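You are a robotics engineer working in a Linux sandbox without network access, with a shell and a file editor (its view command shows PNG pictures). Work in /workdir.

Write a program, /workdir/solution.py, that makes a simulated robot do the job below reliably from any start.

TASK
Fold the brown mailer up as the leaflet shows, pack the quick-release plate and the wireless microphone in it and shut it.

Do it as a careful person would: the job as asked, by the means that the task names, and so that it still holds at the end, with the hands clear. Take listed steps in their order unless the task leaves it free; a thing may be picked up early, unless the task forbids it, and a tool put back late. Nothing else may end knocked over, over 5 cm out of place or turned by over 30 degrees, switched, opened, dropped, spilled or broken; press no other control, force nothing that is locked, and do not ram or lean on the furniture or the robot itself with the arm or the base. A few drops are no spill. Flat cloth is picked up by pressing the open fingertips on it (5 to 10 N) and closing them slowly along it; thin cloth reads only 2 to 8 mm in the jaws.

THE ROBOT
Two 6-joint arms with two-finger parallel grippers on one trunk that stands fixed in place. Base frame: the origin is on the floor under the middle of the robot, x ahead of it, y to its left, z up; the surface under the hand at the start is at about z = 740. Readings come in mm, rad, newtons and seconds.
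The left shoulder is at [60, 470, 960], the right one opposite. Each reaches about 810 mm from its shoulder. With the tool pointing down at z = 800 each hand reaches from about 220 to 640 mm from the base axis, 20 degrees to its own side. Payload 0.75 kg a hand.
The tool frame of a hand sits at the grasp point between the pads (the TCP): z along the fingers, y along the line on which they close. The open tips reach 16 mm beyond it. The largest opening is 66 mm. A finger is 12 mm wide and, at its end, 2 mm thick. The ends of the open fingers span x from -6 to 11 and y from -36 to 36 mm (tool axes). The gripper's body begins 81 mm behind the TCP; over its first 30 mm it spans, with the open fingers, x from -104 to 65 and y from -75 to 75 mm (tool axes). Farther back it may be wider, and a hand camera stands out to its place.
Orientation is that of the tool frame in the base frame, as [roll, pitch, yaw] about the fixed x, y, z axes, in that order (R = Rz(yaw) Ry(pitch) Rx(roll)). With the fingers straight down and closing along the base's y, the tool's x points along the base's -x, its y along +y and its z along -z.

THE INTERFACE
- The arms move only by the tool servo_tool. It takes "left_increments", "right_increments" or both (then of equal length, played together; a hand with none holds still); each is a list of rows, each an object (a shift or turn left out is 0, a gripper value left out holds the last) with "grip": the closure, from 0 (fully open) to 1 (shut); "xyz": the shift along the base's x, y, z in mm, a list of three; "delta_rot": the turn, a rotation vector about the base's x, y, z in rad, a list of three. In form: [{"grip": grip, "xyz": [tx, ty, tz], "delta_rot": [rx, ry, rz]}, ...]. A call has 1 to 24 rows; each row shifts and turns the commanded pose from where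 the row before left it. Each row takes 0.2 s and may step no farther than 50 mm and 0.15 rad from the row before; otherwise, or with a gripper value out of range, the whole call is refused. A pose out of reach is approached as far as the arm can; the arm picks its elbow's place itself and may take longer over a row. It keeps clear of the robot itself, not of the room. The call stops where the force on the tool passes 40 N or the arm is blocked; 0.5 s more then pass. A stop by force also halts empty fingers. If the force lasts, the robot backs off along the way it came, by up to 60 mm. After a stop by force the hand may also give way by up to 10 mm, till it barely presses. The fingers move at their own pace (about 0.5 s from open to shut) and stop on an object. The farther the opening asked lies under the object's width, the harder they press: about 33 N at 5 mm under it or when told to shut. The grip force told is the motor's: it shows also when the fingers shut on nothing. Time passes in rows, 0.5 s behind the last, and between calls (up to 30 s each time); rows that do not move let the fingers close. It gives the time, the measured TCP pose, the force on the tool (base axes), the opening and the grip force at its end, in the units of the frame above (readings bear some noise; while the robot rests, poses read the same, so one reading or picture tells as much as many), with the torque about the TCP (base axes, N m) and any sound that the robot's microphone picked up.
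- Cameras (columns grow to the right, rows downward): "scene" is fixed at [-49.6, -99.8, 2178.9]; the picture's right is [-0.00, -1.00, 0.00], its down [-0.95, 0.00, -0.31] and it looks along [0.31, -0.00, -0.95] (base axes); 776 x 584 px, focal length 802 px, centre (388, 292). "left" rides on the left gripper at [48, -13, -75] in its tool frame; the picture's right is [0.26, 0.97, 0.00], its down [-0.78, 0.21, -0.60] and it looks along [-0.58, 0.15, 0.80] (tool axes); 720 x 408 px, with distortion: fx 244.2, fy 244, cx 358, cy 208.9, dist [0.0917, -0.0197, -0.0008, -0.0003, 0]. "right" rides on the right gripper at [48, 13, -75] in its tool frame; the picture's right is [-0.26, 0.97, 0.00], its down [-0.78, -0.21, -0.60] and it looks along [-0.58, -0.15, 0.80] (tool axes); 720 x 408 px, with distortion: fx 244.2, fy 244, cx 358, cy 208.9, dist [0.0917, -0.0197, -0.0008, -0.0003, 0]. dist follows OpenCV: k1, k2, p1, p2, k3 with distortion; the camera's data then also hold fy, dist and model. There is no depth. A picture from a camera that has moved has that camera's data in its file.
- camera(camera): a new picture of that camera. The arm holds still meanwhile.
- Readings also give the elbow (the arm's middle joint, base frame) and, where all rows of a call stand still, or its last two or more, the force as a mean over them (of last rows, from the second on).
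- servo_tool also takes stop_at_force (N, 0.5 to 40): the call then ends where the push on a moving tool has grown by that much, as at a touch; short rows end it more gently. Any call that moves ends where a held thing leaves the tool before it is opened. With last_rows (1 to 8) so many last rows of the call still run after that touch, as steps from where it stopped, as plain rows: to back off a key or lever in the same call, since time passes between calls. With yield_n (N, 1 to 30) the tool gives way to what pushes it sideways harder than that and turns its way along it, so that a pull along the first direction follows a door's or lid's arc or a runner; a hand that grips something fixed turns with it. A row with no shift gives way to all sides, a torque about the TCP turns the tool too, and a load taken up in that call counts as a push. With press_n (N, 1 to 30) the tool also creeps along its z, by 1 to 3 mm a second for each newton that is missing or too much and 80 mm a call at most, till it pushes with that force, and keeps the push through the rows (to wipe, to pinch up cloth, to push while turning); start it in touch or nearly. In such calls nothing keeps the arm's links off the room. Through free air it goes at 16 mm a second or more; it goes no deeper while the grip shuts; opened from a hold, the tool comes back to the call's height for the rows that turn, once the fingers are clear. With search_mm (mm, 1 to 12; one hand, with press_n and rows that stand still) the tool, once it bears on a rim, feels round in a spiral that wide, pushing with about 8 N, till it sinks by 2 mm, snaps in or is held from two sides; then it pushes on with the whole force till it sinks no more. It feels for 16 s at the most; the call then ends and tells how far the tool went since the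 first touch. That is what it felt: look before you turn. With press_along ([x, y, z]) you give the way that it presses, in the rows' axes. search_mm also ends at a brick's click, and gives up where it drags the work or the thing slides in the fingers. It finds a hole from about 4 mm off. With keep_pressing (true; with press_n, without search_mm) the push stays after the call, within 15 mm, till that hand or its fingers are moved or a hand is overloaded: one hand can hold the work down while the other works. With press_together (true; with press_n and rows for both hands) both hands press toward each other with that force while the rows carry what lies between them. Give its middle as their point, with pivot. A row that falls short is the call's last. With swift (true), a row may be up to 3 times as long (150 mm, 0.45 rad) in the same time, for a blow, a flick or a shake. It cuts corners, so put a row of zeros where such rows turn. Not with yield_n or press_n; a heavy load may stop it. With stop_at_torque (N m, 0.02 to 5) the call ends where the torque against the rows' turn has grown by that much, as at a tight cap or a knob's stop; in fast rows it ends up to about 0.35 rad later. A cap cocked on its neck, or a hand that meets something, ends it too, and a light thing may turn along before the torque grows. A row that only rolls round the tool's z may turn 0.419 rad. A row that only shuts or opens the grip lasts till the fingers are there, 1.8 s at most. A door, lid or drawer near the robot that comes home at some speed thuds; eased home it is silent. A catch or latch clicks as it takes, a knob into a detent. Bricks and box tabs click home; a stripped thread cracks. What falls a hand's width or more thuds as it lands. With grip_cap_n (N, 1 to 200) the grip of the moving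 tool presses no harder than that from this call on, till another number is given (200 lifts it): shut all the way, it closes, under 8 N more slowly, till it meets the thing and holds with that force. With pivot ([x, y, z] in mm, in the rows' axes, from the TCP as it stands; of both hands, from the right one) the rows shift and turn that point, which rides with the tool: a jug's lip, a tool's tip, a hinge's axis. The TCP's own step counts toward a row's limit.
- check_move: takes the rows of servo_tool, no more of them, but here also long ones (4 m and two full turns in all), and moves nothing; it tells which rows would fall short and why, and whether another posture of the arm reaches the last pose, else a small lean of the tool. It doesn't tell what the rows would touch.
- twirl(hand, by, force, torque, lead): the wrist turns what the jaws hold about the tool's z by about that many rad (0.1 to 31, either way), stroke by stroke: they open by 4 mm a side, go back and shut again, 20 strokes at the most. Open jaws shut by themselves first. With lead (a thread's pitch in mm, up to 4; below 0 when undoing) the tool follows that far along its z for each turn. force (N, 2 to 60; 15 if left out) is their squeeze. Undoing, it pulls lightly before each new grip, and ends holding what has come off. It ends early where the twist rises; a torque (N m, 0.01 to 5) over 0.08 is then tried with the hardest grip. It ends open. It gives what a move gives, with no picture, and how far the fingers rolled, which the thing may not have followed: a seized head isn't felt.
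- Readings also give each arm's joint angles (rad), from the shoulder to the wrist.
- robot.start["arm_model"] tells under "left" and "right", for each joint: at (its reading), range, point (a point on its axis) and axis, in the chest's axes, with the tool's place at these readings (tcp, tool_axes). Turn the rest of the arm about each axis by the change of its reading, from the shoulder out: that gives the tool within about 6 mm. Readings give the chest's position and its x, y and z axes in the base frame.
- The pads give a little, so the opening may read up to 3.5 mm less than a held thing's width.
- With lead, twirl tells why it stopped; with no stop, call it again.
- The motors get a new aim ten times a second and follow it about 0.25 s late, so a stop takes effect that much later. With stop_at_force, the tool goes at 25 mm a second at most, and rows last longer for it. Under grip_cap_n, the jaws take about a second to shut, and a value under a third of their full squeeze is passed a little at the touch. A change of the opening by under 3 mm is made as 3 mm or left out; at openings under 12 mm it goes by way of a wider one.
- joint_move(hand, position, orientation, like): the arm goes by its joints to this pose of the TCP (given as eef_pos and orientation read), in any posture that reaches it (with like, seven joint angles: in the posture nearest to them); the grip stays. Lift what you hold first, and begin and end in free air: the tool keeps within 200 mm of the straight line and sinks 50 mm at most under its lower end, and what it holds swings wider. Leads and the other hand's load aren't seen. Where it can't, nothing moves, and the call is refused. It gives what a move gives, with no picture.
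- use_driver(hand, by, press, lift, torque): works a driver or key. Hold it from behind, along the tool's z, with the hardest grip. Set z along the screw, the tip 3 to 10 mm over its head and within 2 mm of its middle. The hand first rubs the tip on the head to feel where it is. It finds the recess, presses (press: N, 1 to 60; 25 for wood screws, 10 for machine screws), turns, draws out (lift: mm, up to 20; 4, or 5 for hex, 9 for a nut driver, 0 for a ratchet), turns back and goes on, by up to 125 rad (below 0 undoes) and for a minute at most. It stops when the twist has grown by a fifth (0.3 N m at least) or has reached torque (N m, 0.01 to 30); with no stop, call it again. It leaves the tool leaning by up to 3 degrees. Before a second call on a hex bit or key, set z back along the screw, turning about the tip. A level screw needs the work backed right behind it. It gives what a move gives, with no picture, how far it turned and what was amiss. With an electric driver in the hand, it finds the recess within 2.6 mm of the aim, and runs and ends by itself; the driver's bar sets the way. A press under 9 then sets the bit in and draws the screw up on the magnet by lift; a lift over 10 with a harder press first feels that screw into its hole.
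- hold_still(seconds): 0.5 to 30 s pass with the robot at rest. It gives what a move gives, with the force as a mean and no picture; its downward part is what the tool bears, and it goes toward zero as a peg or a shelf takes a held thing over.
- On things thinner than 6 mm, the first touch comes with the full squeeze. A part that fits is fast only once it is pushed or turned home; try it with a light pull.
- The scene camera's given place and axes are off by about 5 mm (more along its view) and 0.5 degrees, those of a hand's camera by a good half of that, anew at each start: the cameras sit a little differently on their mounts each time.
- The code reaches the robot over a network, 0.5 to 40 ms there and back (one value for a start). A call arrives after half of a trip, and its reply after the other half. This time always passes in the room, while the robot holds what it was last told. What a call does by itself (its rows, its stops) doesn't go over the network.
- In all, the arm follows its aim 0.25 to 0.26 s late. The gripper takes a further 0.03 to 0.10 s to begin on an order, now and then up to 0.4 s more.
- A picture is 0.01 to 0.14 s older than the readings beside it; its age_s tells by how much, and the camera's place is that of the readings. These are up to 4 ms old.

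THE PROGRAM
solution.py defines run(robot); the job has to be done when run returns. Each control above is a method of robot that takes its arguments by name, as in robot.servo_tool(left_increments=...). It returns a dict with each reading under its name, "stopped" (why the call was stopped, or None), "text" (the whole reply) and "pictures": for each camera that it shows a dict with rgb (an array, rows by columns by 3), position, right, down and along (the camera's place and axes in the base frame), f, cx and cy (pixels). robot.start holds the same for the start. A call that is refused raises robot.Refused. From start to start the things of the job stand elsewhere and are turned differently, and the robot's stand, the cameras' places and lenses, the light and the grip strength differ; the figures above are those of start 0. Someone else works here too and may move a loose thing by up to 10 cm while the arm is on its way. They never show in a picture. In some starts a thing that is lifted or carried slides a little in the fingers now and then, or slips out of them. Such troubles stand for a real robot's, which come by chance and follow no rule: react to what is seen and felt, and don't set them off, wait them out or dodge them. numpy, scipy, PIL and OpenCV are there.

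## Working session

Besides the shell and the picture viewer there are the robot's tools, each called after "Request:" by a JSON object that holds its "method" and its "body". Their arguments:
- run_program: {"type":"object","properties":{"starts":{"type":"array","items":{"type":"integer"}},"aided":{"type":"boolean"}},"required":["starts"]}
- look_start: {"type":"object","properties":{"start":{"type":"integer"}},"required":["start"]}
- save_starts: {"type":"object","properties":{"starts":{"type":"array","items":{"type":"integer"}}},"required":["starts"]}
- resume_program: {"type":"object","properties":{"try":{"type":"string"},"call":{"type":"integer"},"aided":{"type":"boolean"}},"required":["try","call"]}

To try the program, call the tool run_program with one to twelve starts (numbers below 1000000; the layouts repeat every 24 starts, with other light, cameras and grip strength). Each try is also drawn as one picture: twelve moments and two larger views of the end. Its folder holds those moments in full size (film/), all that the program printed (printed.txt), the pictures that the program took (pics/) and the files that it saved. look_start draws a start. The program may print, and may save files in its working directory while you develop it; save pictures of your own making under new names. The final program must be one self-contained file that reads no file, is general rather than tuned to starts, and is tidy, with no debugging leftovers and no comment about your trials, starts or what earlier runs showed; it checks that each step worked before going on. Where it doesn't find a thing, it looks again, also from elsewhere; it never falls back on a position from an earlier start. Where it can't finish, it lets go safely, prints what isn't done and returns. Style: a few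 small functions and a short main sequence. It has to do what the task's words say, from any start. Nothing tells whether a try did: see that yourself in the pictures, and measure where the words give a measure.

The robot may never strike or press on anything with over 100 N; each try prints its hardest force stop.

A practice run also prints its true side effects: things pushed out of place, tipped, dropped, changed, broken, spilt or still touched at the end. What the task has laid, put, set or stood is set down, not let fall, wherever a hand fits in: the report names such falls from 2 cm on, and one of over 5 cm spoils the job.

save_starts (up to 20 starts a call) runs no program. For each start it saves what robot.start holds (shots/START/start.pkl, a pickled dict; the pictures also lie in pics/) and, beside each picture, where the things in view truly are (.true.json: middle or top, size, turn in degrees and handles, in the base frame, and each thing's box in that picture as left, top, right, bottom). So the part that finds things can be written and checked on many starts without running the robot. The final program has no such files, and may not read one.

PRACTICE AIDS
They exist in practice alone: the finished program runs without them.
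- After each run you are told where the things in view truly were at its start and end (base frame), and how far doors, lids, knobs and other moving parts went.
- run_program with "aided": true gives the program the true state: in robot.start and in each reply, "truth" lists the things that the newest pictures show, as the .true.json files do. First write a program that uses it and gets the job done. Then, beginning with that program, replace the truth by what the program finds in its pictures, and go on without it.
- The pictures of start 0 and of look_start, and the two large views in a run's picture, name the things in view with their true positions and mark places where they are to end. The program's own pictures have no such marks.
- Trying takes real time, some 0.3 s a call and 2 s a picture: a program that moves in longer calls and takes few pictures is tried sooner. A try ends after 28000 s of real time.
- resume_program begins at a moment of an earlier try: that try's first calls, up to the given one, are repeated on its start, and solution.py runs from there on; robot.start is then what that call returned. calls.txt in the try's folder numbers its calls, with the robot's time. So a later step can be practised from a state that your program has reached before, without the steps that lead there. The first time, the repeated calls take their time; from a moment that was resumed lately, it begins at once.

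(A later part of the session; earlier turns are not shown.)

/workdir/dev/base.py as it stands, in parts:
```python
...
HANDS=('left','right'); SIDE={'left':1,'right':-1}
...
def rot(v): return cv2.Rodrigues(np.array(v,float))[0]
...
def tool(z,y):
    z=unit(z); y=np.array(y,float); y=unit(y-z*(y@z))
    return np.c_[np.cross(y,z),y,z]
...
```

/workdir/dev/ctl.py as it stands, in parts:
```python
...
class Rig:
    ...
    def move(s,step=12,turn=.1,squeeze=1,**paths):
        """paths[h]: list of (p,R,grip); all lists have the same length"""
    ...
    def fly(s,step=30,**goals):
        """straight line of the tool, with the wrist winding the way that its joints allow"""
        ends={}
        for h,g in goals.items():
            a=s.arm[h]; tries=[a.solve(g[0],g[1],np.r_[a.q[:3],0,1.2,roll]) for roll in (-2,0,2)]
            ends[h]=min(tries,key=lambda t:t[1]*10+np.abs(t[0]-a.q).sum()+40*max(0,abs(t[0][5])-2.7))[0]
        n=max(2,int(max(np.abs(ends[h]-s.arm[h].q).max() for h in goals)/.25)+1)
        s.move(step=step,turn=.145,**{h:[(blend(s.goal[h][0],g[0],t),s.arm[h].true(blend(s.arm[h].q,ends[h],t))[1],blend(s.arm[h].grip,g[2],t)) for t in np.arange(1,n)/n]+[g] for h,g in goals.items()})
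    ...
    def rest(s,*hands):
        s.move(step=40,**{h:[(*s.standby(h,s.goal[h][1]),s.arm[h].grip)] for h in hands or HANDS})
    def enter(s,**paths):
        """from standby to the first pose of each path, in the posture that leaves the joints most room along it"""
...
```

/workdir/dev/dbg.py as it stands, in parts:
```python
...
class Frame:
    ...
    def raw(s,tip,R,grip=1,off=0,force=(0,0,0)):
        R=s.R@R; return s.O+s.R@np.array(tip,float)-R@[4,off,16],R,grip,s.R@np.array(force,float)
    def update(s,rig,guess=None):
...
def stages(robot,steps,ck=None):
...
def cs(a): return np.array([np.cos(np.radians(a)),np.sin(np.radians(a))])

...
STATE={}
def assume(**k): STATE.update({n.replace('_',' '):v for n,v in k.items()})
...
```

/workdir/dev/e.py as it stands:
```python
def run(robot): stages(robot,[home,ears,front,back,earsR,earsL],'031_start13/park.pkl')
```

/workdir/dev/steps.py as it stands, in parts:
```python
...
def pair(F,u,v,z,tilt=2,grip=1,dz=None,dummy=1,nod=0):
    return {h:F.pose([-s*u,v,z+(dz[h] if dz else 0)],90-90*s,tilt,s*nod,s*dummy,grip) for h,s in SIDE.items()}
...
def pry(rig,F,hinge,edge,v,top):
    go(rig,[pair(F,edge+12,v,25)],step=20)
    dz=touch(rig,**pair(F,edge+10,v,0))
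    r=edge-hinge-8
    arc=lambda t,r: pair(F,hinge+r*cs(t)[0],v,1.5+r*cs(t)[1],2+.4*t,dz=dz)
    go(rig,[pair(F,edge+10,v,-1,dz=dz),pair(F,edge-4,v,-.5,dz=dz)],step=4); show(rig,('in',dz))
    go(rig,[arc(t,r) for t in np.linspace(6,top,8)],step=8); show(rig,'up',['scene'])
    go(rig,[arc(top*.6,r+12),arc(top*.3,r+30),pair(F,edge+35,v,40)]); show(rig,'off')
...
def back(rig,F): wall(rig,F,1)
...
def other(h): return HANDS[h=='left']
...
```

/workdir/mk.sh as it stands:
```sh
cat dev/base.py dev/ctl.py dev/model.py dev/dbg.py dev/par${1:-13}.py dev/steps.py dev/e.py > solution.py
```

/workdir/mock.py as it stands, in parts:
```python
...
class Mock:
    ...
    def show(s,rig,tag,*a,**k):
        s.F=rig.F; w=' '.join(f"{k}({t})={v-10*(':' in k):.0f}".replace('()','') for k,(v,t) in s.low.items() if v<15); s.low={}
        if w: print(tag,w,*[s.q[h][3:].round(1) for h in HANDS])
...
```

```bash
cd /workdir; cat dev/dbg.py dev/par13.py dev/steps.py dev/e.py; cat mock.py
```

```text
ORDER=['front wall','back wall','left front ear','left back ear','right front ear','right back ear','left outer wall','left wall top','left inner wall','right outer wall','right wall top','right inner wall','lid','left lid wing','right lid wing','tuck flap']
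SHORT='F B lfe lbe rfe rbe lo lt li ro rt ri L lw rw T'.split()
def truths(rig): return {t['name'].replace('brown mailer','').strip():t for t in rig.r.get('truth',[])}
def show(rig,tag,pics=()):
    for c in pics: rig.r={**rig.r,**{k:v for k,v in rig.robot.camera(camera=c).items() if k in('truth',)}}
    T=truths(rig); b=T.get('',{})
    a=' '.join(f"{s}{T[n]['now']:.0f}" for s,n in zip(SHORT,ORDER) if n in T and abs(T[n]['now'])>.5)
    e=' '.join(f"{h[0]}{np.round(rig.now(h)[0]-rig.goal[h][0]).astype(int).tolist()}F{np.round(rig.r[h+'_ft_force']).astype(int).tolist()}{'w%.0f'%rig.r[h+'_width'] if abs(rig.r[h+'_width']-66*(1-rig.arm[h].grip))>1.5 else ''}".replace(' ','') for h in HANDS)
    snd=[str(v) for k,v in rig.r.items() if 'sound' in k or 'heard' in k]
    print(tag,b.get('centre'),b.get('yaw'),b.get('tilt'),'|',a,'|',e,*snd)
def dirn(az,el): az,el=np.radians([az,el]); return np.array([np.cos(az)*np.cos(el),np.sin(az)*np.cos(el),-np.sin(el)])
class Frame:
    def __init__(s,x,y,a): s.set(x,y,a)
    def set(s,x,y,a): s.R=rot([0,0,a]); s.O=np.array([x,y,740.]); s.a=a
    def at(s,tip,az,el,roll=0,grip=1,off=0):
        """roll 0: closing direction horizontal, camera below; 90: tool y up"""
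        R=s.R@tool(dirn(az,el),dirn(az+90,0))@rot([0,0,np.radians(roll)])
        return s.O+s.R@np.array(tip,float)-R@[3,off*33*(1-grip),16],R,grip
    def pose(s,tip,az,tilt=0,nod=0,dummy=1,grip=1,force=(0,0,0)):
        d=np.r_[cs(az),0]; l=np.r_[cs(az+90),0]
        R=s.R@rot(-np.radians(tilt)*l)@rot(-np.radians(nod)*d)@np.c_[-dummy*l,-dummy*d,[0,0,-1]]
        return s.O+s.R@np.array(tip,float)-R@[4,dummy*33*(1-grip),16],R,grip,s.R@np.array(force,float)
    def raw(s,tip,R,grip=1,off=0,force=(0,0,0)):
        R=s.R@R; return s.O+s.R@np.array(tip,float)-R@[4,off,16],R,grip,s.R@np.array(force,float)
    def update(s,rig,guess=None):
        T=truths(rig); A=[];B=[]
        ref={'':(0,0),'inside':(0,4)}; piv={'back wall':(0,61.5),'front wall':(0,-61.5),'left outer wall':(-98.2,0),'right outer wall':(98.2,0)}
        for k,v in piv.items():
            if k in T: A.append(complex(*v));B.append(complex(*T[k]['pivot'][:2]))
        if '' in T: A.append(0);B.append(complex(*T['']['centre'][:2]))
        if len(A)<2:
            if guess is not None: s.set(*guess)
            print('no update'); return
        A=np.array(A);B=np.array(B); r=np.sum((B-B.mean())*np.conj(A-A.mean())); r/=abs(r); c=B.mean()-r*A.mean()
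        s.set(c.real,c.imag,np.angle(r))
class Counted:
    def __init__(s,robot): s.robot=robot; s.n=0; s.start=robot.start
    def __getattr__(s,k):
        f=getattr(s.robot,k)
        if k=='Refused': return f
        def g(**a): s.n+=1; return f(**a)
        return g
def setup(robot):
    rig=Rig(Counted(robot))
    for h in HANDS: rig.arm[h].par=np.array(PAR[h]); rig.goal[h]=rig.now(h)
    return rig,Frame(*BLANK)
def stages(robot,steps,ck=None):
    if ck:
        D=pickle.load(open('/workdir/runs/'+ck,'rb')); rig=Rig.__new__(Rig); rig.robot=Counted(robot); rig.robot.n=D['n']; rig.r=robot.start; rig.goal=D['goal']; rig.arm={}
        for h in HANDS:
            rig.arm[h]=a=Arm.__new__(Arm); a.force=np.zeros(3); a.bent=D['arm'][h]['q']; a.__dict__.update(D['arm'][h]); a.K=Kin.__new__(Kin); a.K.__dict__.update(D['K'][h])
        F=Frame(*D['F'])
        if type(robot).__name__=='Mock': robot.sync(rig)
    else: rig,F=setup(robot)
    rig.F=F; RIG.append(rig)
    for f in steps:
        f(rig,F); print('##',f.__name__,'call',rig.robot.n,'t',rig.r.get('time'))
        if not type(robot).__name__=='Mock': pickle.dump(dict(n=rig.robot.n,goal=rig.goal,F=(*F.O[:2],F.a),K={h:a.K.__dict__ for h,a in rig.arm.items()},arm={h:{k:v for k,v in a.__dict__.items() if k!='K'} for h,a in rig.arm.items()}),open(f.__name__+'.pkl','wb'))
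def cs(a): return np.array([np.cos(np.radians(a)),np.sin(np.radians(a))])

def touch(rig,over=3,**poses):
    rig.move(**{h:[(p-[0,0,over],R,g)] for h,(p,R,g,*_) in poses.items()},step=8)
    return {h:round(float((rig.now(h)[0]-poses[h][0])[2]),1) for h in poses}
def blend(a,b,t): return a+(b-a)*t

STATE={}
def assume(**k): STATE.update({n.replace('_',' '):v for n,v in k.items()})
RIG=[]
AVOID=set()

def news(r):
    for k,v in r.items():
        if not k.startswith(('left_','right_','chest')) and k not in('stopped','text','time','pictures','truth'): print('NEWS',k,str(v)[:160])
# cam left [ 0.5 -3.8 -4.5]
# cam right [-2.7 -2.1 -1.3]
PAR= {'left': [-0.01914, 0.01077, -0.01947, 0.04748, -0.02551, -0.00228, -0.00046, 0.00429, 0.0068, -0.00254, -7.75781, -2.22537, 1.56112, 0.00163, -0.00408], 'right': [-0.00754, 0.02426, -0.0198, 0.01816, -0.02937, -0.02693, -0.00082, 0.0023, 0.01168, 0.00057, -8.99932, -0.00905, -0.2293, 0.00658, -0.00675]}
BLANK= [286.7187, -17.0704, -1.4804]
def place(rig,F,home=(400,0,-np.pi/2),u=115):
    home=np.array(home)
    for i in range(3):
        rig.fly(**pair(F,u,0,30,6)); dz=touch(rig,**pair(F,u,0,3,6))
        G=Frame(*blend(np.array([*F.O[:2],F.a]),home,1.05)); A=pair(F,u,0,3,6,dz=dz); B=pair(G,u,0,3,6,dz=dz)
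        f={h:(B[h][0]-A[h][0])/max(10,np.linalg.norm(B[h][0]-A[h][0]))*4-[0,0,7] for h in HANDS}
        go(rig,[{h:(*X[h][:3],f[h]) for h in HANDS} for X in (A,B)],step=10,turn=.04); show(rig,('drag',dz))
        go(rig,[B,pair(G,u,0,40,6)]); show(rig,'drag',['scene']); F.update(rig,home)
        if np.abs((np.array([*F.O[:2],F.a])-home)/[6,8,.04]).max()<1: break
def pair(F,u,v,z,tilt=2,grip=1,dz=None,dummy=1,nod=0):
    return {h:F.pose([-s*u,v,z+(dz[h] if dz else 0)],90-90*s,tilt,s*nod,s*dummy,grip) for h,s in SIDE.items()}
def go(rig,P,**k): rig.move(**{h:[p[h] for p in P] for h in P[0]},**k)
def pry(rig,F,hinge,edge,v,top):
    go(rig,[pair(F,edge+12,v,25)],step=20)
    dz=touch(rig,**pair(F,edge+10,v,0))
    r=edge-hinge-8
    arc=lambda t,r: pair(F,hinge+r*cs(t)[0],v,1.5+r*cs(t)[1],2+.4*t,dz=dz)
    go(rig,[pair(F,edge+10,v,-1,dz=dz),pair(F,edge-4,v,-.5,dz=dz)],step=4); show(rig,('in',dz))
    go(rig,[arc(t,r) for t in np.linspace(6,top,8)],step=8); show(rig,'up',['scene'])
    go(rig,[arc(top*.6,r+12),arc(top*.3,r+30),pair(F,edge+35,v,40)]); show(rig,'off')
def park(rig,F):
    T=truths(rig); W=Frame(0,0,0); P={}
    for h,n in (('left','quick-release plate'),('right','wireless microphone')):
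        c=T[n]['centre']
        P[h]=(np.array(c[:2]),T[n]['yaw'])
    def G(h,xy,yaw,z,g):
        yaw=(yaw+90+20*SIDE[h]+90)%180-90-20*SIDE[h]
        return np.r_[xy,740+z+16],rot([0,0,np.radians(yaw)])@np.diag([-1.,1,-1]),g
    for h in HANDS: rig.jump(h,*G(h,*P[h],100,0)[:2])
    rig.move(**{h:[G(h,*P[h],40,0),G(h,*P[h],5,0),G(h,*P[h],5,.5),G(h,*P[h],5,.5),G(h,*P[h],5,.5),G(h,*P[h],14,.5)]+[G(h,[400,430*s],90,z,g) for z,g in((14,.5),(5,.5),(5,0),(5,0),(60,0))] for h,s in SIDE.items()},step=20)
    for h in HANDS: rig.move(**{h:[pair(F,115,0,100)[h]]},step=30)
def ears(rig,F):
    pry(rig,F,95,151.5,-88,92); F.update(rig)
    pry(rig,F,95,151.5,88,92); F.update(rig); rig.move(**{h:[p] for h,p in pair(F,190,88,130).items()},step=30); rig.rest()
def wall(rig,F,s,e=30):
    name='back' if s>0 else 'front'; assume(**{name:0},lid=0,tuck=0,right_wing=0,left_wing=0)
    def W(h,th,gap=0,back=0,f=0,actual=None,eps=None):
        m=-SIDE[h]; u=np.r_[m,0,0]
        def frame(th,eps):
            rad=np.r_[0,s*cs(th)[0],cs(th)[1]]; n=np.r_[0,-s*cs(th)[1],cs(th)[0]]
            return rad,cs(eps)[0]*u+cs(eps)[1]*n,cs(eps)[1]*u-cs(eps)[0]*n
        if eps is None: eps=np.interp(th,[22,35,60,90,115,138],[42,34,15,0,-8,-17])
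        rad,along,normal=frame(th,eps); out=cs(e)[0]*along+cs(e)[1]*rad
        if actual: rad,along,_=frame(*actual)
        return F.raw(np.r_[95*m,61.5*s,1.5]+26*rad+20*along+back*out,tool(-out,-s*m*normal),1-gap/66,0,(0,0,-f))
    both=lambda *P,**k: rig.move(**{h:[W(h,*p) for p in P] for h in HANDS},**k)
    rig.enter(**{h:[W(h,22,34,90,0,(0,48))]+[W(h,t) for t in range(22,142,15)] for h in HANDS})
    both((22,34,45,0,(0,48)),(22,34,0,0,(0,52))); show(rig,'in',['right'])
    both((22,0),(22,0),(22,0),squeeze=.15); show(rig,'pinch')
    for ths in ((35,48),(60,75,90),(105,120),(130,140)):
        assume(**{name:ths[0]}); both(*[(t,0,0,3) for t in ths]); show(rig,ths[-1],['scene'])
    both(*[(t,0,0,2,None,eps) for t,eps in((125,-12),(110,-6),(95,0),(80,0),(68,0))],(68,30,0,0,None,0),(68,30,70,0,None,0)); assume(**{name:68}); rig.rest(); show(rig,'out',['scene']); F.update(rig)
def front(rig,F): wall(rig,F,-1)
def back(rig,F): wall(rig,F,1)
def home(rig,F): place(rig,F,(412,0,-np.pi/2))
def angles(rig,**d):
    T=truths(rig); return {k:T[k+' wall']['now'] if k+' wall' in T else v for k,v in d.items()}
def other(h): return HANDS[h=='left']
def fold_ears(rig,F,h):
    m=-SIDE[h]; o=other(h); A=angles(rig,front=68,back=65); assume(**A,lid=4,tuck=0,right_wing=0,left_wing=0)
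    H=lambda z,f=0: F.raw([8*m,0,z],rot([0,-m*np.radians(18),0])@tool([0,0,-1],[0,-m,0]),0,0,(0,0,-f))
    def W(s,e,f=0,d=44,r=28,out=8):
        w=A['back' if s>0 else 'front']; rad=np.r_[0,s*cs(w)[0],cs(w)[1]]; n=np.r_[0,-s*cs(w)[1],cs(w)[0]]; u=np.r_[m,0,0]
        along=cs(e)[0]*u+cs(e)[1]*n; normal=cs(e)[1]*u-cs(e)[0]*n
        az=np.interp(e,[20,110],[s*12,-18*(s>0)]); axis=np.r_[m*cs(az)[0],cs(az)[1],1.1]
        return F.raw(np.r_[95*m,61.5*s,1.5]+r*rad+d*along+out*normal,tool(-axis,np.cross([0,0,1],axis)),1,0,-f*normal)
    rig.enter(**{o:[H(110),H(3)],h:[W(-1,0,d=90,r=70,out=20),W(-1,0),W(-1,140),W(1,0),W(1,140)]})
    rig.move(**{o:[H(20),H(3),H(3,18)],h:[W(-1,0,d=70,r=40,out=20),W(-1,0,out=20),W(-1,0,out=20)]},step=16); show(rig,'hold')
    for s in (-1,1):
        if s>0: rig.move(**{h:[W(1,0,d=110,r=50,out=-40),W(1,0,d=100,r=35,out=20),W(1,0,out=20)]},step=25)
        rig.move(**{h:[W(s,e,2.5) for e in (10,30,50,70,90)]}); show(rig,90)
        rig.move(**{h:[W(s,e,2.5) for e in (110,130,148)]}); show(rig,148,['scene'])
        rig.move(**{h:[W(s,e) for e in (120,95,70)]+[W(s,70,out=45)]},step=16)
    rig.move(**{o:[H(3),H(110)],h:[W(1,70,out=60),W(1,70,out=120,r=90)]},step=25); rig.rest(); show(rig,'out',['scene']); F.update(rig)
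def earsR(rig,F): fold_ears(rig,F,'right')
def earsL(rig,F): fold_ears(rig,F,'left')
def run(robot): stages(robot,[home,ears,front,back,earsR,earsL],'031_start13/park.pkl')
import sys,pickle,runpy,numpy as np
sys.path.insert(0,'dev')
from base import *
exec(open('dev/ctl.py').read().split('class Arm')[0])
import shape
class Mock:
    class Refused(Exception): pass
    def __init__(s,n):
        s.start=pickle.load(open(f'shots/{n}/start.pkl','rb')); s.start['truth']=__import__('json').load(open(f'shots/{n}/pics/000_scene.true.json'))['things']; s.K={h:Kin(s.start['arm_model'][h]) for h in HANDS}
        s.q={h:joints(s.start,h) for h in HANDS}; s.c={h:pose(s.start,h) for h in HANDS}; s.g={h:0 for h in HANDS}; s.t=0; s.n=0
    def reply(s):
        r=dict(stopped=None,text='',time=s.t,pictures={}); s.n+=1
        for h in HANDS:
            p,R=s.K[h].fk(s.q[h])[:2]
            r.update({h+'_eef_pos':p,h+'_orientation':Rot.from_matrix(R).as_euler('xyz'),h+'_joint angles':np.insert(s.q[h],2,0),h+'_ft_force':np.zeros(3),h+'_width':66*(1-s.g[h])})
        return r
    def joint_move(s,hand,position,orientation,like):
        s.rig=s.G['RIG'][0]; s.F=s.rig.F; q0=s.q[hand]
        s.c[hand]=(np.array(position),Rot.from_euler('xyz',orientation).as_matrix()); q1,e=s.K[hand].ik(*s.c[hand],np.delete(like,2)); s.t+=2
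        s.rig.sent={hand:[s.K[hand].fk(q0+(q1-q0)*t)[:2] for t in np.linspace(0,1,12)]}; s.i=0; s.q[hand]=q1
        for _ in range(12): s.check()
        return s.reply()
    def servo_tool(s,**k):
        s.rig=s.G['RIG'][0]; s.F=s.rig.F
        if s.rig.sent is not s.last: s.last=s.rig.sent; s.i=0
        for i in range(max(len(v) for n,v in k.items() if 'incr' in n)):
            for h,row in [(h,k[h+'_increments'][i]) for h in HANDS if h+'_increments' in k]:
                p,R=s.c[h]; s.c[h]=(p+row.get('xyz',0),rot(row.get('delta_rot',[0,0,0]))@R); s.g[h]=row.get('grip',s.g[h])
                a=s.K[h]; q,e=a.ik(*s.c[h],s.q[h]); g=gravity(*a.fk(q)[2:],s.c[h][1]); s.q[h]=q+np.array([0,2.8*g[1],1.4*g[2],0,0,0])/1000
            s.check()
        for h in HANDS: s.q[h]=s.rig.arm[h].q
        s.t+=.5+.2*max(len(v) for n,v in k.items() if 'incr' in n); return s.reply()
    def check(s):
        P={h:s.rig.sent[h][min(s.i,len(s.rig.sent[h])-1)] if h in s.rig.sent else s.rig.goal[h] for h in HANDS}; s.i+=1; C={h:shape.cloud(h,s.g[h])@P[h][1].T+P[h][0] for h in HANDS}
        m={}; tag={}
        d,i,n,h,o=min((*shape.who(h,s.g[h],*P[h],C[o]),h,o) for h,o in(HANDS,HANDS[::-1])); m['hands']=d; tag['hands']=f'{h[0]}.{n}/{shape.NAMES[i//125]}'
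        for h in HANDS:
            c=C[h]; m['plat'+h[0]]=np.maximum(c[:,0]-176,c[:,2]-838).min(); m['low'+h[0]]=c[1000:,2].min()-740; m['J6'+h[0]]=(3.14-abs(s.q[h][5]))*50; m['J4'+h[0]]=(3.14-abs(s.q[h][3]))*50; m['J5'+h[0]]=abs(s.q[h][4])*50; m['elb'+h[0]]=s.q[h][2]*40
        if s.F is not None:
            T=s.G['folded'](s.G['STATE'])
            for n,v in s.G['STATE'].items():
                X=(s.grid(n)@T[n][0].T+T[n][1])@s.F.R.T+s.F.O
                for h in HANDS:
                    d,i,w=shape.who(h,s.g[h],*P[h],X,body=n not in s.G['AVOID']); m[h[0]+':'+n]=d+10; tag[h[0]+':'+n]=w
        for k,v in m.items():
            if v<s.low.get(k,(999,))[0]: s.low[k]=(v,tag.get(k,''))
    def show(s,rig,tag,*a,**k):
        s.F=rig.F; w=' '.join(f"{k}({t})={v-10*(':' in k):.0f}".replace('()','') for k,(v,t) in s.low.items() if v<15); s.low={}
        if w: print(tag,w,*[s.q[h][3:].round(1) for h in HANDS])
    low={}; F=None; last=None
    def grid(s,n):
        o=np.array(s.G['PANELS'][n][3],float); e=np.concatenate([np.linspace(a,b,6) for a,b in zip(o,np.roll(o,1,0))]); c=o.mean(0)
        e=np.concatenate([c+(e-c)*k for k in(1,.7,.35)]); return np.c_[e,0*e[:,0]]
    def camera(s,camera): s.n+=1; return dict(pictures={camera:s.start['pictures'][camera]},truth=[])
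    def check_move(s,**k): return dict(text='')
    def sync(s,rig):
        for h,a in rig.arm.items(): s.c[h]=a.cmd; s.q[h]=a.q; s.g[h]=a.grip
        rig.r=s.reply()
    def hold_still(s,seconds): s.t+=seconds; return s.reply()
if __name__=='__main__':
    m=Mock(int(sys.argv[1]) if len(sys.argv)>1 else 13); G=runpy.run_path('solution.py'); G['run'].__globals__['show']=m.show; m.G=G['run'].__globals__; G['run'](m); print('time',round(m.t),'calls',m.n)
```

```bash
cd /workdir; sed -i 's/(412,0,-np.pi\/2)/(418,0,-np.pi\/2)/' dev/steps.py; sh mk.sh; python3 mock.py | grep -v update | head -40
```

```text
## home call 10 t 8.399999999999999
## ears call 22 t 32.2
in platl=8 platr=8 [-0.8 -0.4 -1.2] [-0.8 -0.4 -1.1]
pinch platl=9 platr=9 [-0.8 -0.4 -1.1] [-0.8 -0.4 -1.1]
140 lowl=6 lowr=6 [-1.8 -1.   1.7] [-1.7 -1.   1.7]
out lowl=8 lowr=8 [-1.7 -0.8  0.7] [-1.7 -0.8  0.8]
## front call 33 t 54.7
in J6r=14 [-2.3 -1.2  2.8] [-2.3 -1.2  2.8]
120 lowl=14 lowr=14 [-1.5 -0.8  0.1] [-1.5 -0.8  0.1]
140 lowl=6 lowr=6 [-1.3 -0.7 -0.4] [-1.2 -0.7 -0.4]
out lowl=10 lowr=10 [-1.9 -1.1  1.5] [-1.9 -1.1  1.6]
## back call 44 t 78.20000000000002
## earsR call 57 t 106.9
hold J4r=11 [2.  0.5 0.5] [-2.9 -0.9 -0.9]
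90 J4r=13 [1.3 0.6 1.1] [-2.9 -0.9 -0.9]
148 J4r=13 [1.3 0.6 1.1] [-2.9 -0.9 -0.9]
90 J4r=13 [1.2 0.6 1.2] [-2.9 -0.9 -0.9]
148 J4r=13 [1.2 0.5 1.4] [-2.9 -0.9 -0.9]
out J4r=11 [0.9 0.8 1.4] [-2.8 -0.8 -1.3]
## earsL call 70 t 135.6
time 136 calls 65
```

View /workdir/start0/pics/000_scene.png

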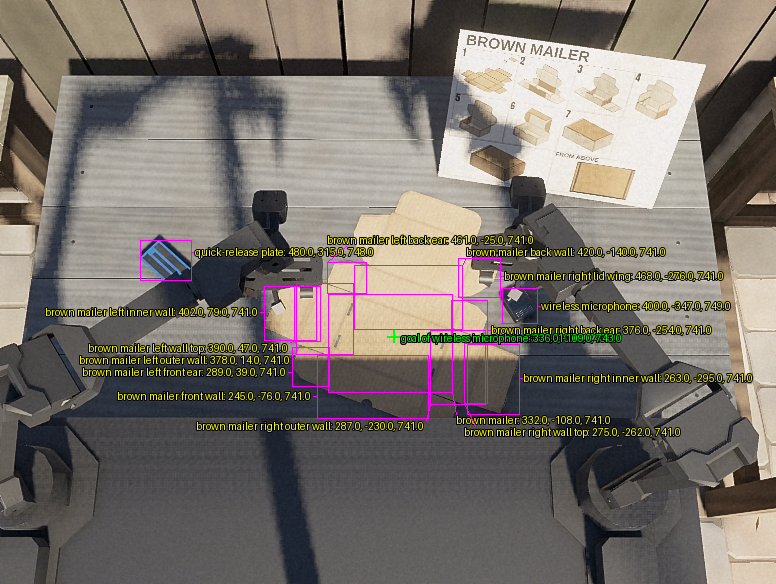

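Request:
{"method": "resume_program", "body": {"try": "031_start13", "call": 6, "aided": true}}

```text
start 13: the program ran to its end; ended at 167 s after 85 calls; force stops 0; side effects: none; picture: runs/041_start13/film.png
truly, at the start (base frame, mm): brown mailer middle [287.0, -17.0, 741.0], turned -85.0 degrees; quick-release plate middle [507.0, 217.0, 748.0], turned 1.0 degrees; brown mailer inside top [291.0, -17.0, 743.0], turned -85.0 degrees; wireless microphone middle [451.0, -298.0, 749.0], turned 132.0 degrees; brown mailer left back ear middle [367.0, 113.0, 741.0], turned to 0.0 degrees (shut 90.0, open 0.0); brown mailer left lid wing middle [461.0, 110.0, 741.0], turned to 0.0 degrees (shut 90.0, open 0.0); brown mailer left wall top middle [272.0, 147.0, 741.0], turned to 0.0 degrees (shut 90.0, open 0.0); brown mailer left inner wall middle [269.0, 181.0, 741.0], turned to 0.0 degrees (shut 90.0, open 0.0); brown mailer left outer wall middle [275.0, 112.0, 741.0], turned to 0.0 degrees (shut 90.0, open 0.0); brown mailer back wall middle [380.0, -9.0, 741.0], turned to -0.0 degrees (shut 90.0, open 0.0); brown mailer lid middle [470.0, 0.0, 741.0], turned to -0.0 degrees (shut 90.0, open 0.0); brown mailer left front ear middle [184.0, 97.0, 741.0], turned to -0.0 degrees (shut 90.0, open 0.0); brown mailer tuck flap middle [558.0, 7.0, 741.0], turned to -0.0 degrees (shut 90.0, open 0.0); brown mailer right inner wall middle [305.0, -215.0, 741.0], turned to 0.0 degrees (shut 90.0, open 0.0); brown mailer right wall top middle [302.0, -181.0, 741.0], turned to 0.0 degrees (shut 90.0, open 0.0); brown mailer right outer wall middle [298.0, -147.0, 741.0], turned to 0.0 degrees (shut 90.0, open 0.0)
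truly, at the end (base frame, mm): brown mailer middle [424.0, -4.0, 741.0], turned -89.0 degrees; quick-release plate middle [404.0, 432.0, 748.0], turned 90.0 degrees; brown mailer inside top [428.0, -4.0, 743.0], turned -89.0 degrees; wireless microphone middle [401.0, -432.0, 749.0], turned 91.0 degrees; brown mailer right inner wall middle [427.0, -203.0, 742.0], turned to -0.0 degrees (shut 90.0, open 0.0); brown mailer left front ear middle [370.0, 98.0, 781.0], turned to 74.5 degrees (shut 90.0, open 0.0); brown mailer right front ear middle [372.0, -108.0, 781.0], turned to 72.7 degrees (shut 90.0, open 0.0); brown mailer right wall top middle [426.0, -169.0, 742.0], turned to 0.1 degrees (shut 90.0, open 0.0); brown mailer left inner wall middle [422.0, 195.0, 742.0], turned to -0.0 degrees (shut 90.0, open 0.0); brown mailer left wall top middle [423.0, 161.0, 742.0], turned to 0.3 degrees (shut 90.0, open 0.0); brown mailer left outer wall middle [423.0, 126.0, 742.0], turned to 0.1 degrees (shut 90.0, open 0.0); brown mailer right outer wall middle [426.0, -134.0, 742.0], turned to 0.0 degrees (shut 90.0, open 0.0); brown mailer left back ear middle [481.0, 102.0, 781.0], turned to 68.6 degrees (shut 90.0, open 0.0); brown mailer left lid wing middle [555.0, 108.0, 843.0], turned to 0.3 degrees (shut 90.0, open 0.0); brown mailer right back ear middle [483.0, -108.0, 781.0], turned to 69.0 degrees (shut 90.0, open 0.0); brown mailer front wall middle [348.0, -5.0, 769.0], turned to 61.1 degrees (shut 90.0, open 0.0)
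truly, parts that move: brown mailer left back ear turns from 90 (shut) to 0 (open) degrees: 0 at the start, -16.2 to 136.7 on the way, 68.6 at the end; brown mailer left lid wing turns from 90 (shut) to 0 (open) degrees: 0 at the start, 0 to 0.3 on the way, 0.3 at the end; brown mailer left wall top turns from 90 (shut) to 0 (open) degrees: 0 at the start, 0 to 0.3 on the way, 0.3 at the end; brown mailer left inner wall turns from 90 (shut) to 0 (open) degrees: 0 at the start, 0 to 0 on the way, -0 at the end; brown mailer left outer wall turns from 90 (shut) to 0 (open) degrees: 0 at the start, -0.2 to 0.2 on the way, 0.1 at the end; brown mailer back wall turns from 90 (shut) to 0 (open) degrees: -0 at the start, -0.1 to 88.6 on the way, 55.4 at the end; brown mailer lid turns from 90 (shut) to 0 (open) degrees: -0 at the start, -0.3 to 0.3 on the way, -0.3 at the end; brown mailer left front ear turns from 90 (shut) to 0 (open) degrees: -0 at the start, -15.6 to 147.8 on the way, 74.5 at the end
, -1.047]
NEWS right joints allow a turn about the tool's z of [4.887, -1.222]
90 [423.0, -4.0, 741.0] -89.0 0 | F63 B63 lfe1 rfe73 rbe89 | l[-4,1,1]F[-1,3,21] r[-2,2,0]F[10,5,-7]
NEWS right joints allow a turn about the tool's z of [4.712, -1.396]
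148 [423.0, -4.0, 741.0] -89.0 0 | F63 B56 lfe1 rfe73 rbe138 | l[-4,1,1]F[-2,2,21] r[1,-1,-2]F[-10,-8,4]
NEWS right joints allow a turn about the tool's z of [4.887, -1.047]
NEWS left joints allow a turn about the tool's z of [5.411, -0.698]
NEWS right joints allow a turn about the tool's z of [4.887, -1.222]
NEWS left joints allow a turn about the tool's z of [4.712, -1.222]
NEWS right joints allow a turn about the tool's z of [4.712, -1.396]
out [423.0, -5.0, 741.0] -89.0 0 | F63 lfe1 rfe73 rbe69 | l[-1,-1,-3]F[9,-5,-3] r[0,-2,-3]F[9,5,-3]
## earsR call 75 t 137.8
NEWS left joints allow a turn about the tool's z of [3.665, -2.443]
NEWS right joints allow a turn about the tool's z of [3.84, -2.094]
NEWS left joints allow a turn about the tool's z of [3.491, -2.443]
NEWS right joints allow a turn about the tool's z of [3.84, -2.094]
hold [424.0, -4.0, 741.0] -89.0 0 | F63 B55 lfe1 rfe73 rbe69 | l[0,2,-2]F[-4,6,6] r[-3,-1,1]F[8,8,22]
NEWS left joints allow a turn about the tool's z of [4.014, -1.92]
90 [424.0, -4.0, 741.0] -89.0 0 | F64 B55 lfe86 rfe73 rbe69 | l[-1,-1,0]F[-9,8,4] r[-3,-1,1]F[6,7,21]
NEWS left joints allow a turn about the tool's z of [4.189, -1.92]
148 [424.0, -4.0, 741.0] -89.0 0 | F61 B55 lfe148 rfe73 rbe69 | l[-4,-2,-2]F[-6,8,5] r[-3,-1,1]F[6,6,20]
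NEWS left joints allow a turn about the tool's z of [3.84, -2.094]
NEWS left joints allow a turn about the tool's z of [4.189, -1.745]
NEWS left joints allow a turn about the tool's z of [4.363, -1.745]
90 [424.0, -4.0, 741.0] -89.0 0 | F61 B59 lfe74 lbe88 rfe73 rbe69 | l[-2,-2,0]F[11,-6,-6] r[-3,-1,1]F[4,4,21]
NEWS left joints allow a turn about the tool's z of [4.538, -1.571]
148 [424.0, -4.0, 741.0] -89.0 0 | F61 B55 lfe74 lbe137 rfe73 rbe69 | l[2,1,-1]F[-10,7,5] r[-3,-1,1]F[3,4,21]
NEWS left joints allow a turn about the tool's z of [4.189, -1.92]
NEWS left joints allow a turn about the tool's z of [4.189, -1.745]
NEWS right joints allow a turn about the tool's z of [3.84, -2.094]
NEWS left joints allow a turn about the tool's z of [4.538, -1.571]
NEWS right joints allow a turn about the tool's z of [4.363, -1.571]
out [424.0, -4.0, 741.0] -89.0 0 | F61 lfe74 lbe69 rfe73 rbe69 | l[-2,0,-2]F[10,-4,-2] r[-1,2,-3]F[8,4,-2]
## earsL call 91 t 166.9
```

```bash
cd /workdir; grep -v "NEWS .* joints allow" runs/041_start13/printed.txt; sed -i "s/if not k.startswith(('left_','right_','chest'))/if not k.startswith(('left_','right_','chest','left joints allow','right joints allow'))/" dev/dbg.py
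```

```text
('drag', {'left': 0.3, 'right': -1.3}) [416.0, -2.0, 741.0] -90.0 0 |  | l[1,1,0]F[-12,8,8] r[3,-2,0]F[-13,-10,8]
drag [417.0, -2.0, 742.0] -90.0 0 |  | l[0,-1,0]F[0,1,-7] r[1,0,2]F[-1,-2,-7]
## home call 11 t 26.5
('in', {'left': 0.7, 'right': -1.4}) [417.0, -2.0, 742.0] -90.0 0 |  | l[1,5,0]F[-8,16,13] r[2,-5,1]F[-8,-13,8]
up [417.0, -6.0, 742.0] -90.0 0 | lfe86 rfe94 | l[0,1,-2]F[0,-2,4] r[0,-3,-2]F[1,2,2]
off [417.0, -5.0, 742.0] -90.0 0 | lfe41 rfe45 | l[1,-1,-1]F[-7,8,3] r[0,-2,1]F[-7,-8,2]
('in', {'left': -0.0, 'right': -1.4}) [417.0, -5.0, 742.0] -90.0 0 |  | l[3,6,1]F[-16,15,10] r[3,-7,0]F[-14,-13,4]
up [418.0, -6.0, 741.0] -90.0 0 | lbe86 rbe91 | l[-1,5,-6]F[4,-2,4] r[0,-4,-4]F[4,1,4]
off [422.0, -7.0, 742.0] -90.0 0 | lbe41 rfe45 rbe44 | l[0,0,-2]F[-15,9,0] r[0,-1,-2]F[-14,-9,2]
## ears call 25 t 52.0
in [422.0, -7.0, 742.0] -90.0 0 | lfe40 lbe41 rfe45 rbe44 | l[-1,1,-1]F[-4,5,8] r[-2,-2,-1]F[-5,-6,5]
pinch [423.0, -6.0, 742.0] -90.0 1 | F8 B1 lfe44 lbe41 rfe45 rbe44 | l[-1,0,0]F[-2,1,-5]w4 r[-2,0,-1]F[-2,-2,-6]w4
48 [420.0, -7.0, 741.0] -91.0 0 | F44 lfe23 lbe41 rfe24 rbe44 | l[1,1,0]F[-6,5,9]w2 r[0,-2,-2]F[-5,-4,6]w2
90 [420.0, -6.0, 741.0] -90.0 0 | F89 lbe41 rfe1 rbe44 | l[0,2,0]F[-8,5,10]w2 r[-2,-2,-4]F[-8,-4,7]w2
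120 [421.0, -6.0, 742.0] -90.0 0 | F120 lfe-9 lbe41 rfe-10 rbe44 | l[-1,2,0]F[-9,5,10]w2 r[-2,-3,-3]F[-8,-6,7]w2
140 [422.0, -6.0, 741.0] -90.0 0 | F140 lfe-16 lbe41 rfe-16 rbe44 | l[0,2,0]F[-11,7,10]w2 r[-2,-3,-2]F[-12,-6,9]w2
out [420.0, -5.0, 742.0] -90.0 0 | F70 lfe1 lbe41 rfe2 rbe44 | l[0,1,-2]F[-2,-2,-6] r[0,0,-2]F[-1,0,-6]
## front call 42 t 78.8
in [420.0, -5.0, 742.0] -90.0 0 | lbe41 rbe44 | l[0,0,-2]F[-16,8,5] r[-1,0,-2]F[-16,-9,6]
pinch [419.0, -4.0, 744.0] -90.0 2 | B6 lbe44 rbe45 | l[1,1,1]F[19,-8,-5]w4 r[0,0,0]F[20,8,-6]w4
48 [421.0, -4.0, 742.0] -90.0 0 | B44 lfe1 lbe24 rfe2 rbe24 | l[-1,1,-2]F[11,-6,-6]w2 r[-2,-2,-3]F[14,6,-7]w2
90 [420.0, -4.0, 742.0] -90.0 0 | B89 lbe1 rfe2 | l[0,1,-2]F[13,-5,-7]w2 r[-2,-1,-4]F[13,4,-8]w2
120 [418.0, -4.0, 742.0] -90.0 0 | lfe1 lbe-9 rfe2 rbe-10 | l[0,0,-2]F[11,-4,-6]w2 r[-1,-1,-3]F[10,4,-7]w2
140 [416.0, -4.0, 741.0] -90.0 0 | lfe1 lbe-16 rfe2 rbe-17 | l[0,0,-1]F[10,-4,-7]w2 r[-2,-1,-2]F[9,3,-7]w2
out [422.0, -3.0, 741.0] -89.0 0 | F70 lfe1 rfe2 | l[0,2,-4]F[10,-4,-1] r[0,-1,-4]F[10,4,-1]
## back call 59 t 104.9
hold [422.0, -4.0, 741.0] -89.0 0 | F70 B62 lfe1 rfe2 rbe1 | l[-4,1,1]F[-3,4,20] r[0,0,-2]F[-6,-6,6]
90 [422.0, -4.0, 741.0] -89.0 0 | F70 B62 lfe1 rfe88 rbe1 | l[-4,1,1]F[-4,5,22] r[-3,2,-2]F[-8,-6,4]
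148 [423.0, -4.0, 741.0] -89.0 0 | F63 B62 lfe1 rfe144 rbe1 | l[-4,1,1]F[-4,3,21] r[-4,1,-3]F[-6,-7,5]
90 [423.0, -4.0, 741.0] -89.0 0 | F63 B63 lfe1 rfe73 rbe89 | l[-4,1,1]F[-1,3,21] r[-2,2,0]F[10,5,-7]
148 [423.0, -4.0, 741.0] -89.0 0 | F63 B56 lfe1 rfe73 rbe138 | l[-4,1,1]F[-2,2,21] r[1,-1,-2]F[-10,-8,4]
out [423.0, -5.0, 741.0] -89.0 0 | F63 lfe1 rfe73 rbe69 | l[-1,-1,-3]F[9,-5,-3] r[0,-2,-3]F[9,5,-3]
## earsR call 75 t 137.8
hold [424.0, -4.0, 741.0] -89.0 0 | F63 B55 lfe1 rfe73 rbe69 | l[0,2,-2]F[-4,6,6] r[-3,-1,1]F[8,8,22]
90 [424.0, -4.0, 741.0] -89.0 0 | F64 B55 lfe86 rfe73 rbe69 | l[-1,-1,0]F[-9,8,4] r[-3,-1,1]F[6,7,21]
148 [424.0, -4.0, 741.0] -89.0 0 | F61 B55 lfe148 rfe73 rbe69 | l[-4,-2,-2]F[-6,8,5] r[-3,-1,1]F[6,6,20]
90 [424.0, -4.0, 741.0] -89.0 0 | F61 B59 lfe74 lbe88 rfe73 rbe69 | l[-2,-2,0]F[11,-6,-6] r[-3,-1,1]F[4,4,21]
148 [424.0, -4.0, 741.0] -89.0 0 | F61 B55 lfe74 lbe137 rfe73 rbe69 | l[2,1,-1]F[-10,7,5] r[-3,-1,1]F[3,4,21]
out [424.0, -4.0, 741.0] -89.0 0 | F61 lfe74 lbe69 rfe73 rbe69 | l[-2,0,-2]F[10,-4,-2] r[-1,2,-3]F[8,4,-2]
## earsL call 91 t 166.9
```

View /workdir/runs/041_start13/film.png

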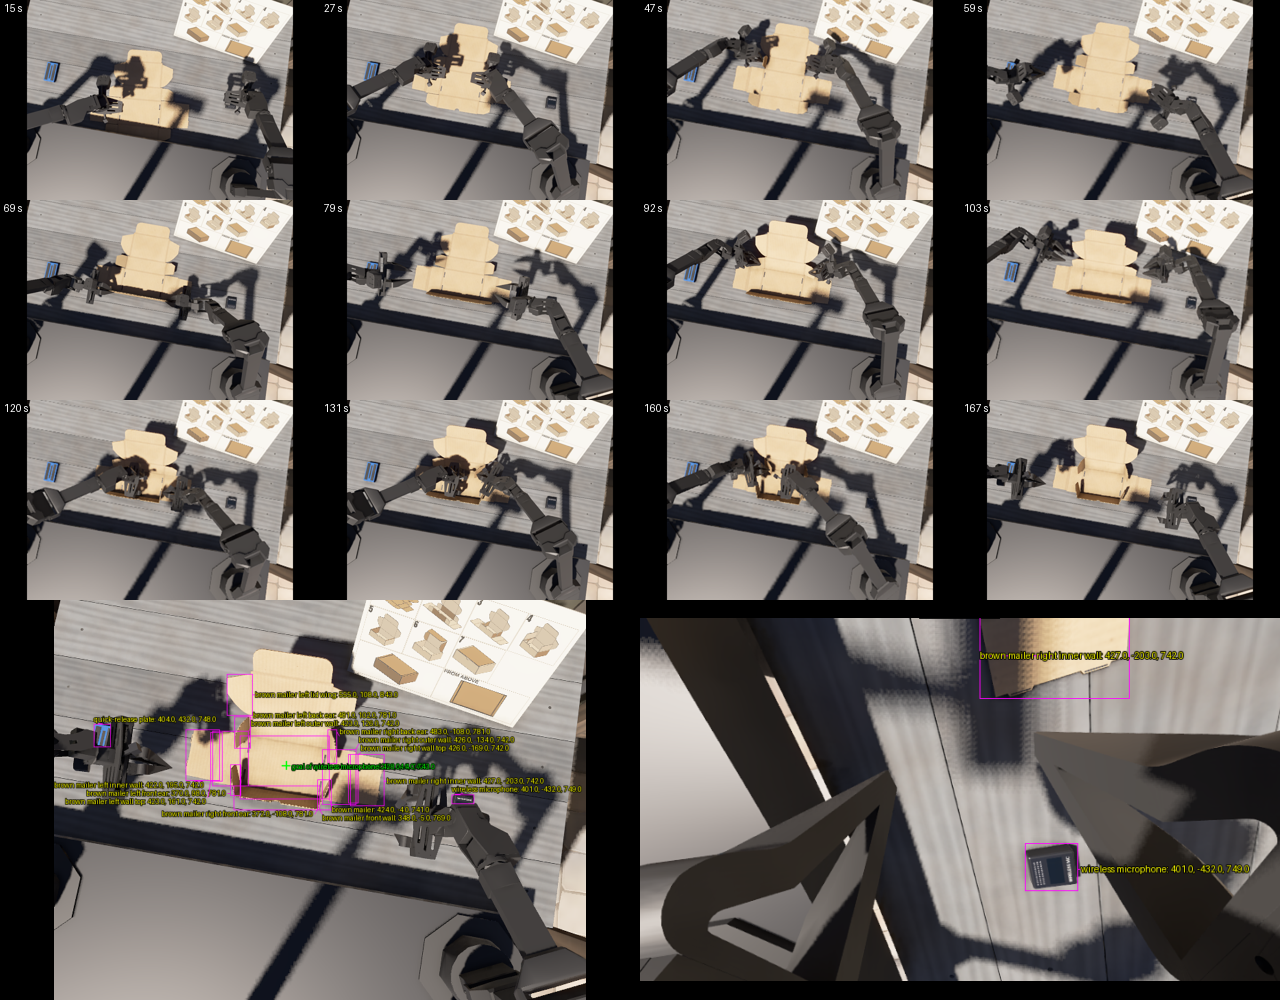

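```bash
cd /workdir
python3 - <<'E'
s=open('dev/steps.py').read()
s=s.replace("""        rig.move(**{h:[W(s,e,2.5) for e in (110,130,148)]}); show(rig,148,['scene'])
        rig.move(**{h:[W(s,e) for e in (120,95,70)]+[W(s,70,out=45)]},step=16)""","""        rig.move(**{h:[W(s,e,2.5,r=r) for e,r in ((110,22),(130,16),(150,10))]}); show(rig,148,['scene'])
        rig.move(**{h:[W(s,e,r=10) for e in (120,95,70)]+[W(s,66,out=20,r=14),W(s,70,out=45)]},step=16)""")
s+='''
def inner(rig,F): rig.fly(**pair(F,240,0,100)); pry(rig,F,168,228,0,60); rig.move(**{h:[p] for h,p in pair(F,260,0,130).items()},step=30); rig.rest(); F.update(rig)
def roller(F,h):
    m=-SIDE[h]
    def W(al,be,ga,d,tilt,gap=0,f=0,out=2.5,v=-12):
        ph=al+be+ga; p=np.array([98.2,1.5])+63.1*cs(al)+6.7*cs(al+be)+d*cs(ph)+out*cs(ph-90); push=f*cs(ph+90)
        if gap<0: gap=min(66,99.7-gap-1-p[0])
        R=rot([0,m*np.radians(tilt),0])@tool([0,0,-1],[1,0,0])
        return F.raw([m*p[0],v,p[1]],R,1-gap/66,-m*gap/2,(m*push[0],0,push[1]))
    return W
def clamp(F,o):
    m=SIDE[o]
    def C(u,z,gap,f=0,v=2,e=24):
        R=tool([m*cs(e)[0],0,-cs(e)[1]],[0,m,0])
        return F.raw(np.array([-m*u,v,z])-R@[10,0,-21],R,1-gap/66,0,(0,0,-f))
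    return C
def raise_side(rig,F,h):
    m=-SIDE[h]; o=other(h); side=h+'_'; W=roller(F,h)
    assume(front=70,back=62,lid=0,tuck=0,right_wing=0,left_wing=0,**{s+'_'+w+'_ear':72 for s in HANDS for w in('front','back')},**{o+'_inner':27})
    H=lambda z,f=0: F.raw([-15*m,0,z],rot([0,-m*np.radians(18),0])@tool([0,0,-1],[0,-m,0]),0,0,(0,0,-f))
    up=[W(al,0,ga,d,50,0,f) for al,ga,d,f in ((0,35,42,1),(10,48,40,3),(25,50,38,3),(45,50,36,3),(65,52,34,3),(80,54,33,4),(90,55,32,6))]
    rig.enter(**{o:[H(110),H(3)],h:[W(0,0,40,110,50,out=30),W(0,0,27,60,50,out=20)]+up+[W(90,60,60,45,0),W(90,90,90,45,0)]})
    rig.move(**{o:[H(20),H(3),H(3,18)],h:[W(0,0,27,80,50,out=22),W(0,0,27,55,50,out=14),W(0,0,27,48,50,out=10)]},step=16); show(rig,'hold')
    rig.move(**{h:up[:3]},step=8); show(rig,25,['scene'])
    rig.move(**{h:up[3:]},step=8); show(rig,90,['scene'])
    rig.move(**{o:[H(3),H(130)]},step=25); rig.rest(o); show(rig,'alone',['scene'])
def hold_walls(rig,F,o):
    C=clamp(F,o)
    rig.enter(**{o:[C(130,120,66),C(110,66,66),C(96,52,0)]})
    rig.move(**{o:[C(110,80,66),C(110,66,66),C(110,65,66,8)]}); show(rig,'touch',['scene',o])
    assume(front=90,back=90); [STATE.pop(k) for k in list(STATE) if 'ear' in k]
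    rig.move(**{o:[C(103,61,40,10),C(96,55,14,12),C(96,54,8,12)]},squeeze=.08); show(rig,'upright',['scene',o])
def lock(rig,F,h):
    W=roller(F,h)
    rig.move(**{h:[W(91,10,58,36,35,20,6),W(91,30,58,40,15,50,6),W(91,45,58,43,0,-8,6)]},step=6,squeeze=.1); show(rig,'over',['scene',h])
    rig.move(**{h:[W(90,65,58,45,0,-5,5),W(90,85,58,47,0,-2,5),W(90,90,70,48,0,-1,3)]},step=5,squeeze=.06); show(rig,'down',['scene',h])
    rig.move(**{h:[W(90,90,80,48,0,-1),W(90,90,90,48,0,-1)]},step=4,squeeze=.06); p=rig.goal[h]; rig.move(**{h:[(*p,1.)]*3}); show(rig,'shut',['scene',h])
    rig.move(**{h:[(*p,.6)]*2},squeeze=.1); show(rig,'open',['scene',h])
def raiseR(rig,F): raise_side(rig,F,'right')
def holdL(rig,F): hold_walls(rig,F,'left')
def lockR(rig,F): lock(rig,F,'right')
'''
open('dev/steps.py','w').write(s)
open('dev/e.py','w').write("def run(robot): stages(robot,[earsR,earsL,inner,raiseR,holdL,lockR],'041_start13/back.pkl')\n")
E
sh mk.sh; python3 mock.py | grep -v update | head -40
```

```text
## earsR call 72 t 28.700000000000003
hold J4r=11 [2.  0.5 0.5] [-2.9 -0.9 -0.9]
90 J4r=13 [1.3 0.6 1.1] [-2.9 -0.9 -0.9]
148 J4r=13 [1.3 0.6 1.1] [-2.9 -0.9 -0.9]
90 J4r=13 [1.2 0.6 1.3] [-2.9 -0.9 -0.9]
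148 J4r=13 [1.3 0.4 1.4] [-2.9 -0.9 -0.9]
out J4r=11 [0.9 0.8 1.5] [-2.8 -0.9 -1.4]
## earsL call 85 t 57.40000000000001
IK right 3.0 [ 0.57  0.38  1.74  3.05 -0.92 -2.64]
IK right 14.7 [ 0.53  0.45  1.7   3.05 -0.94 -2.62]
IK right 14.5 [ 0.54  0.58  1.73  3.05 -0.79 -2.62]
IK right 15.5 [ 0.54  0.63  1.73  3.05 -0.74 -2.62]
('in', {'left': -3.0, 'right': -2.1}) J4r=4 [-0.   0.8  0.6] [ 3.1 -0.8 -2.6]
IK right 18.5 [ 0.56  0.63  1.7   3.05 -0.75 -2.62]
up J6r=4 J4r=4 [ 0.6  0.7 -0. ] [ 3.1 -0.8 -3.1]
IK right 81.8 [ 0.45  0.52  1.74  3.05 -0.75 -3.03]
off J6r=5 J4r=4 [-0.   0.9  0.5] [ 3.1 -0.8 -2.7]
IK right 14.7 [ 0.49  0.46  1.77  3.05 -0.88 -2.67]
IK right 15.6 [ 0.48  0.23  1.86  3.05 -1.01 -2.67]
## inner call 94 t 76.5
NO ROOM right -1.15
hold lowr=14 J4r=4 [0.2 0.9 2.2] [-1.8 -0.8 -0.9]
## raiseR call 102 t 95.70000000000002
upright l:left wing(rail)=4 [-1.4 -0.9  0.7] [-1.8 -0.7 -0.4]
## holdL call 106 t 104.00000000000003
IK right 4.5 [ 0.81  0.71  1.31 -3.05 -1.04  0.79]
over J4r=4 l:left wing(rail)=4 [-1.4 -0.9  0.7] [-3.1 -1.1  0.8]
IK right 14.1 [ 0.84  0.76  1.22 -3.05 -1.13  0.84]
down J4r=4 l:left wing(rail)=4 [-1.4 -0.9  0.7] [-3.1 -1.   0.8]
IK right 13.3 [ 0.82  0.8   1.28 -3.05 -1.03  0.83]
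IK right 13.0 [ 0.81  0.79  1.31 -3.05 -1.01  0.82]
shut J4r=4 l:left wing(rail)=4 [-1.4 -0.9  0.7] [-3.1 -1.   0.8]
IK right 13.0 [ 0.81  0.79  1.31 -3.05 -1.01  0.82]
open J4r=4 l:left wing(rail)=4 [-1.4 -0.9  0.7] [-3.1 -1.   0.8]
## lockR call 111 t 114.10000000000004
time 114 calls 53
```

```bash
cd /workdir; python3 - <<'E'
s=open('dev/steps.py').read()
s=s.replace("rig.fly(**pair(F,240,0,100)); pry","rig.enter(**{h:[pair(F,240,0,60)[h],pair(F,200,0,50,26)[h]] for h in HANDS}); pry")
s=s.replace("R=rot([0,m*np.radians(tilt),0])@tool([0,0,-1],[1,0,0])","R=rot([0,m*np.radians(tilt),0])@rot([np.radians(25),0,0])@tool([0,0,-1],[-1,0,0])")
s=s.replace("R,1-gap/66,-m*gap/2,","R,1-gap/66,m*gap/2,").replace("out=2.5,v=-12","out=3.5,v=0")
open('dev/steps.py','w').write(s)
E
sh mk.sh; python3 mock.py | grep -v update | tail -22
```

```text
90 J4r=13 [1.2 0.6 1.3] [-2.9 -0.9 -0.9]
148 J4r=13 [1.3 0.4 1.4] [-2.9 -0.9 -0.9]
out J4r=11 [0.9 0.8 1.5] [-2.8 -0.9 -1.4]
## earsL call 85 t 57.40000000000001
## inner call 95 t 73.19999999999999
NO ROOM right -0.14
hold lowr=4 [0.2 0.9 2.2] [-0.9 -0.7  1.5]
25 lowr=9 [0.2 0.9 2.2] [-0.9 -0.6  1.7]
## raiseR call 103 t 92.4
upright l:left wing(rail)=4 [-1.4 -0.9  0.7] [-0.8 -0.4  1.8]
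## holdL call 107 t 100.70000000000002
IK right 0.0 [ 0.77  0.47  1.94 -1.33 -0.11  2.29]
over J6r=4 J4r=4 J5r=3 l:left wing(rail)=4 [-1.4 -0.9  0.7] [-3.1 -0.4  3.1]
IK right 200.0 [ 0.99  0.53  1.72 -3.05 -0.36  3.05]
down J6r=4 J4r=4 J5r=13 l:left wing(rail)=4 [-1.4 -0.9  0.7] [-3.1 -0.3  3.1]
IK right 195.4 [ 0.97  0.61  1.76 -3.05 -0.26  3.05]
IK right 193.1 [ 0.96  0.6   1.78 -3.05 -0.25  3.05]
shut J6r=4 J4r=4 J5r=12 l:left wing(rail)=4 [-1.4 -0.9  0.7] [-3.1 -0.2  3.1]
IK right 193.1 [ 0.96  0.6   1.78 -3.05 -0.25  3.05]
open J6r=4 J4r=4 J5r=12 l:left wing(rail)=4 [-1.4 -0.9  0.7] [-3.1 -0.2  3.1]
## lockR call 112 t 110.80000000000003
time 111 calls 54
```

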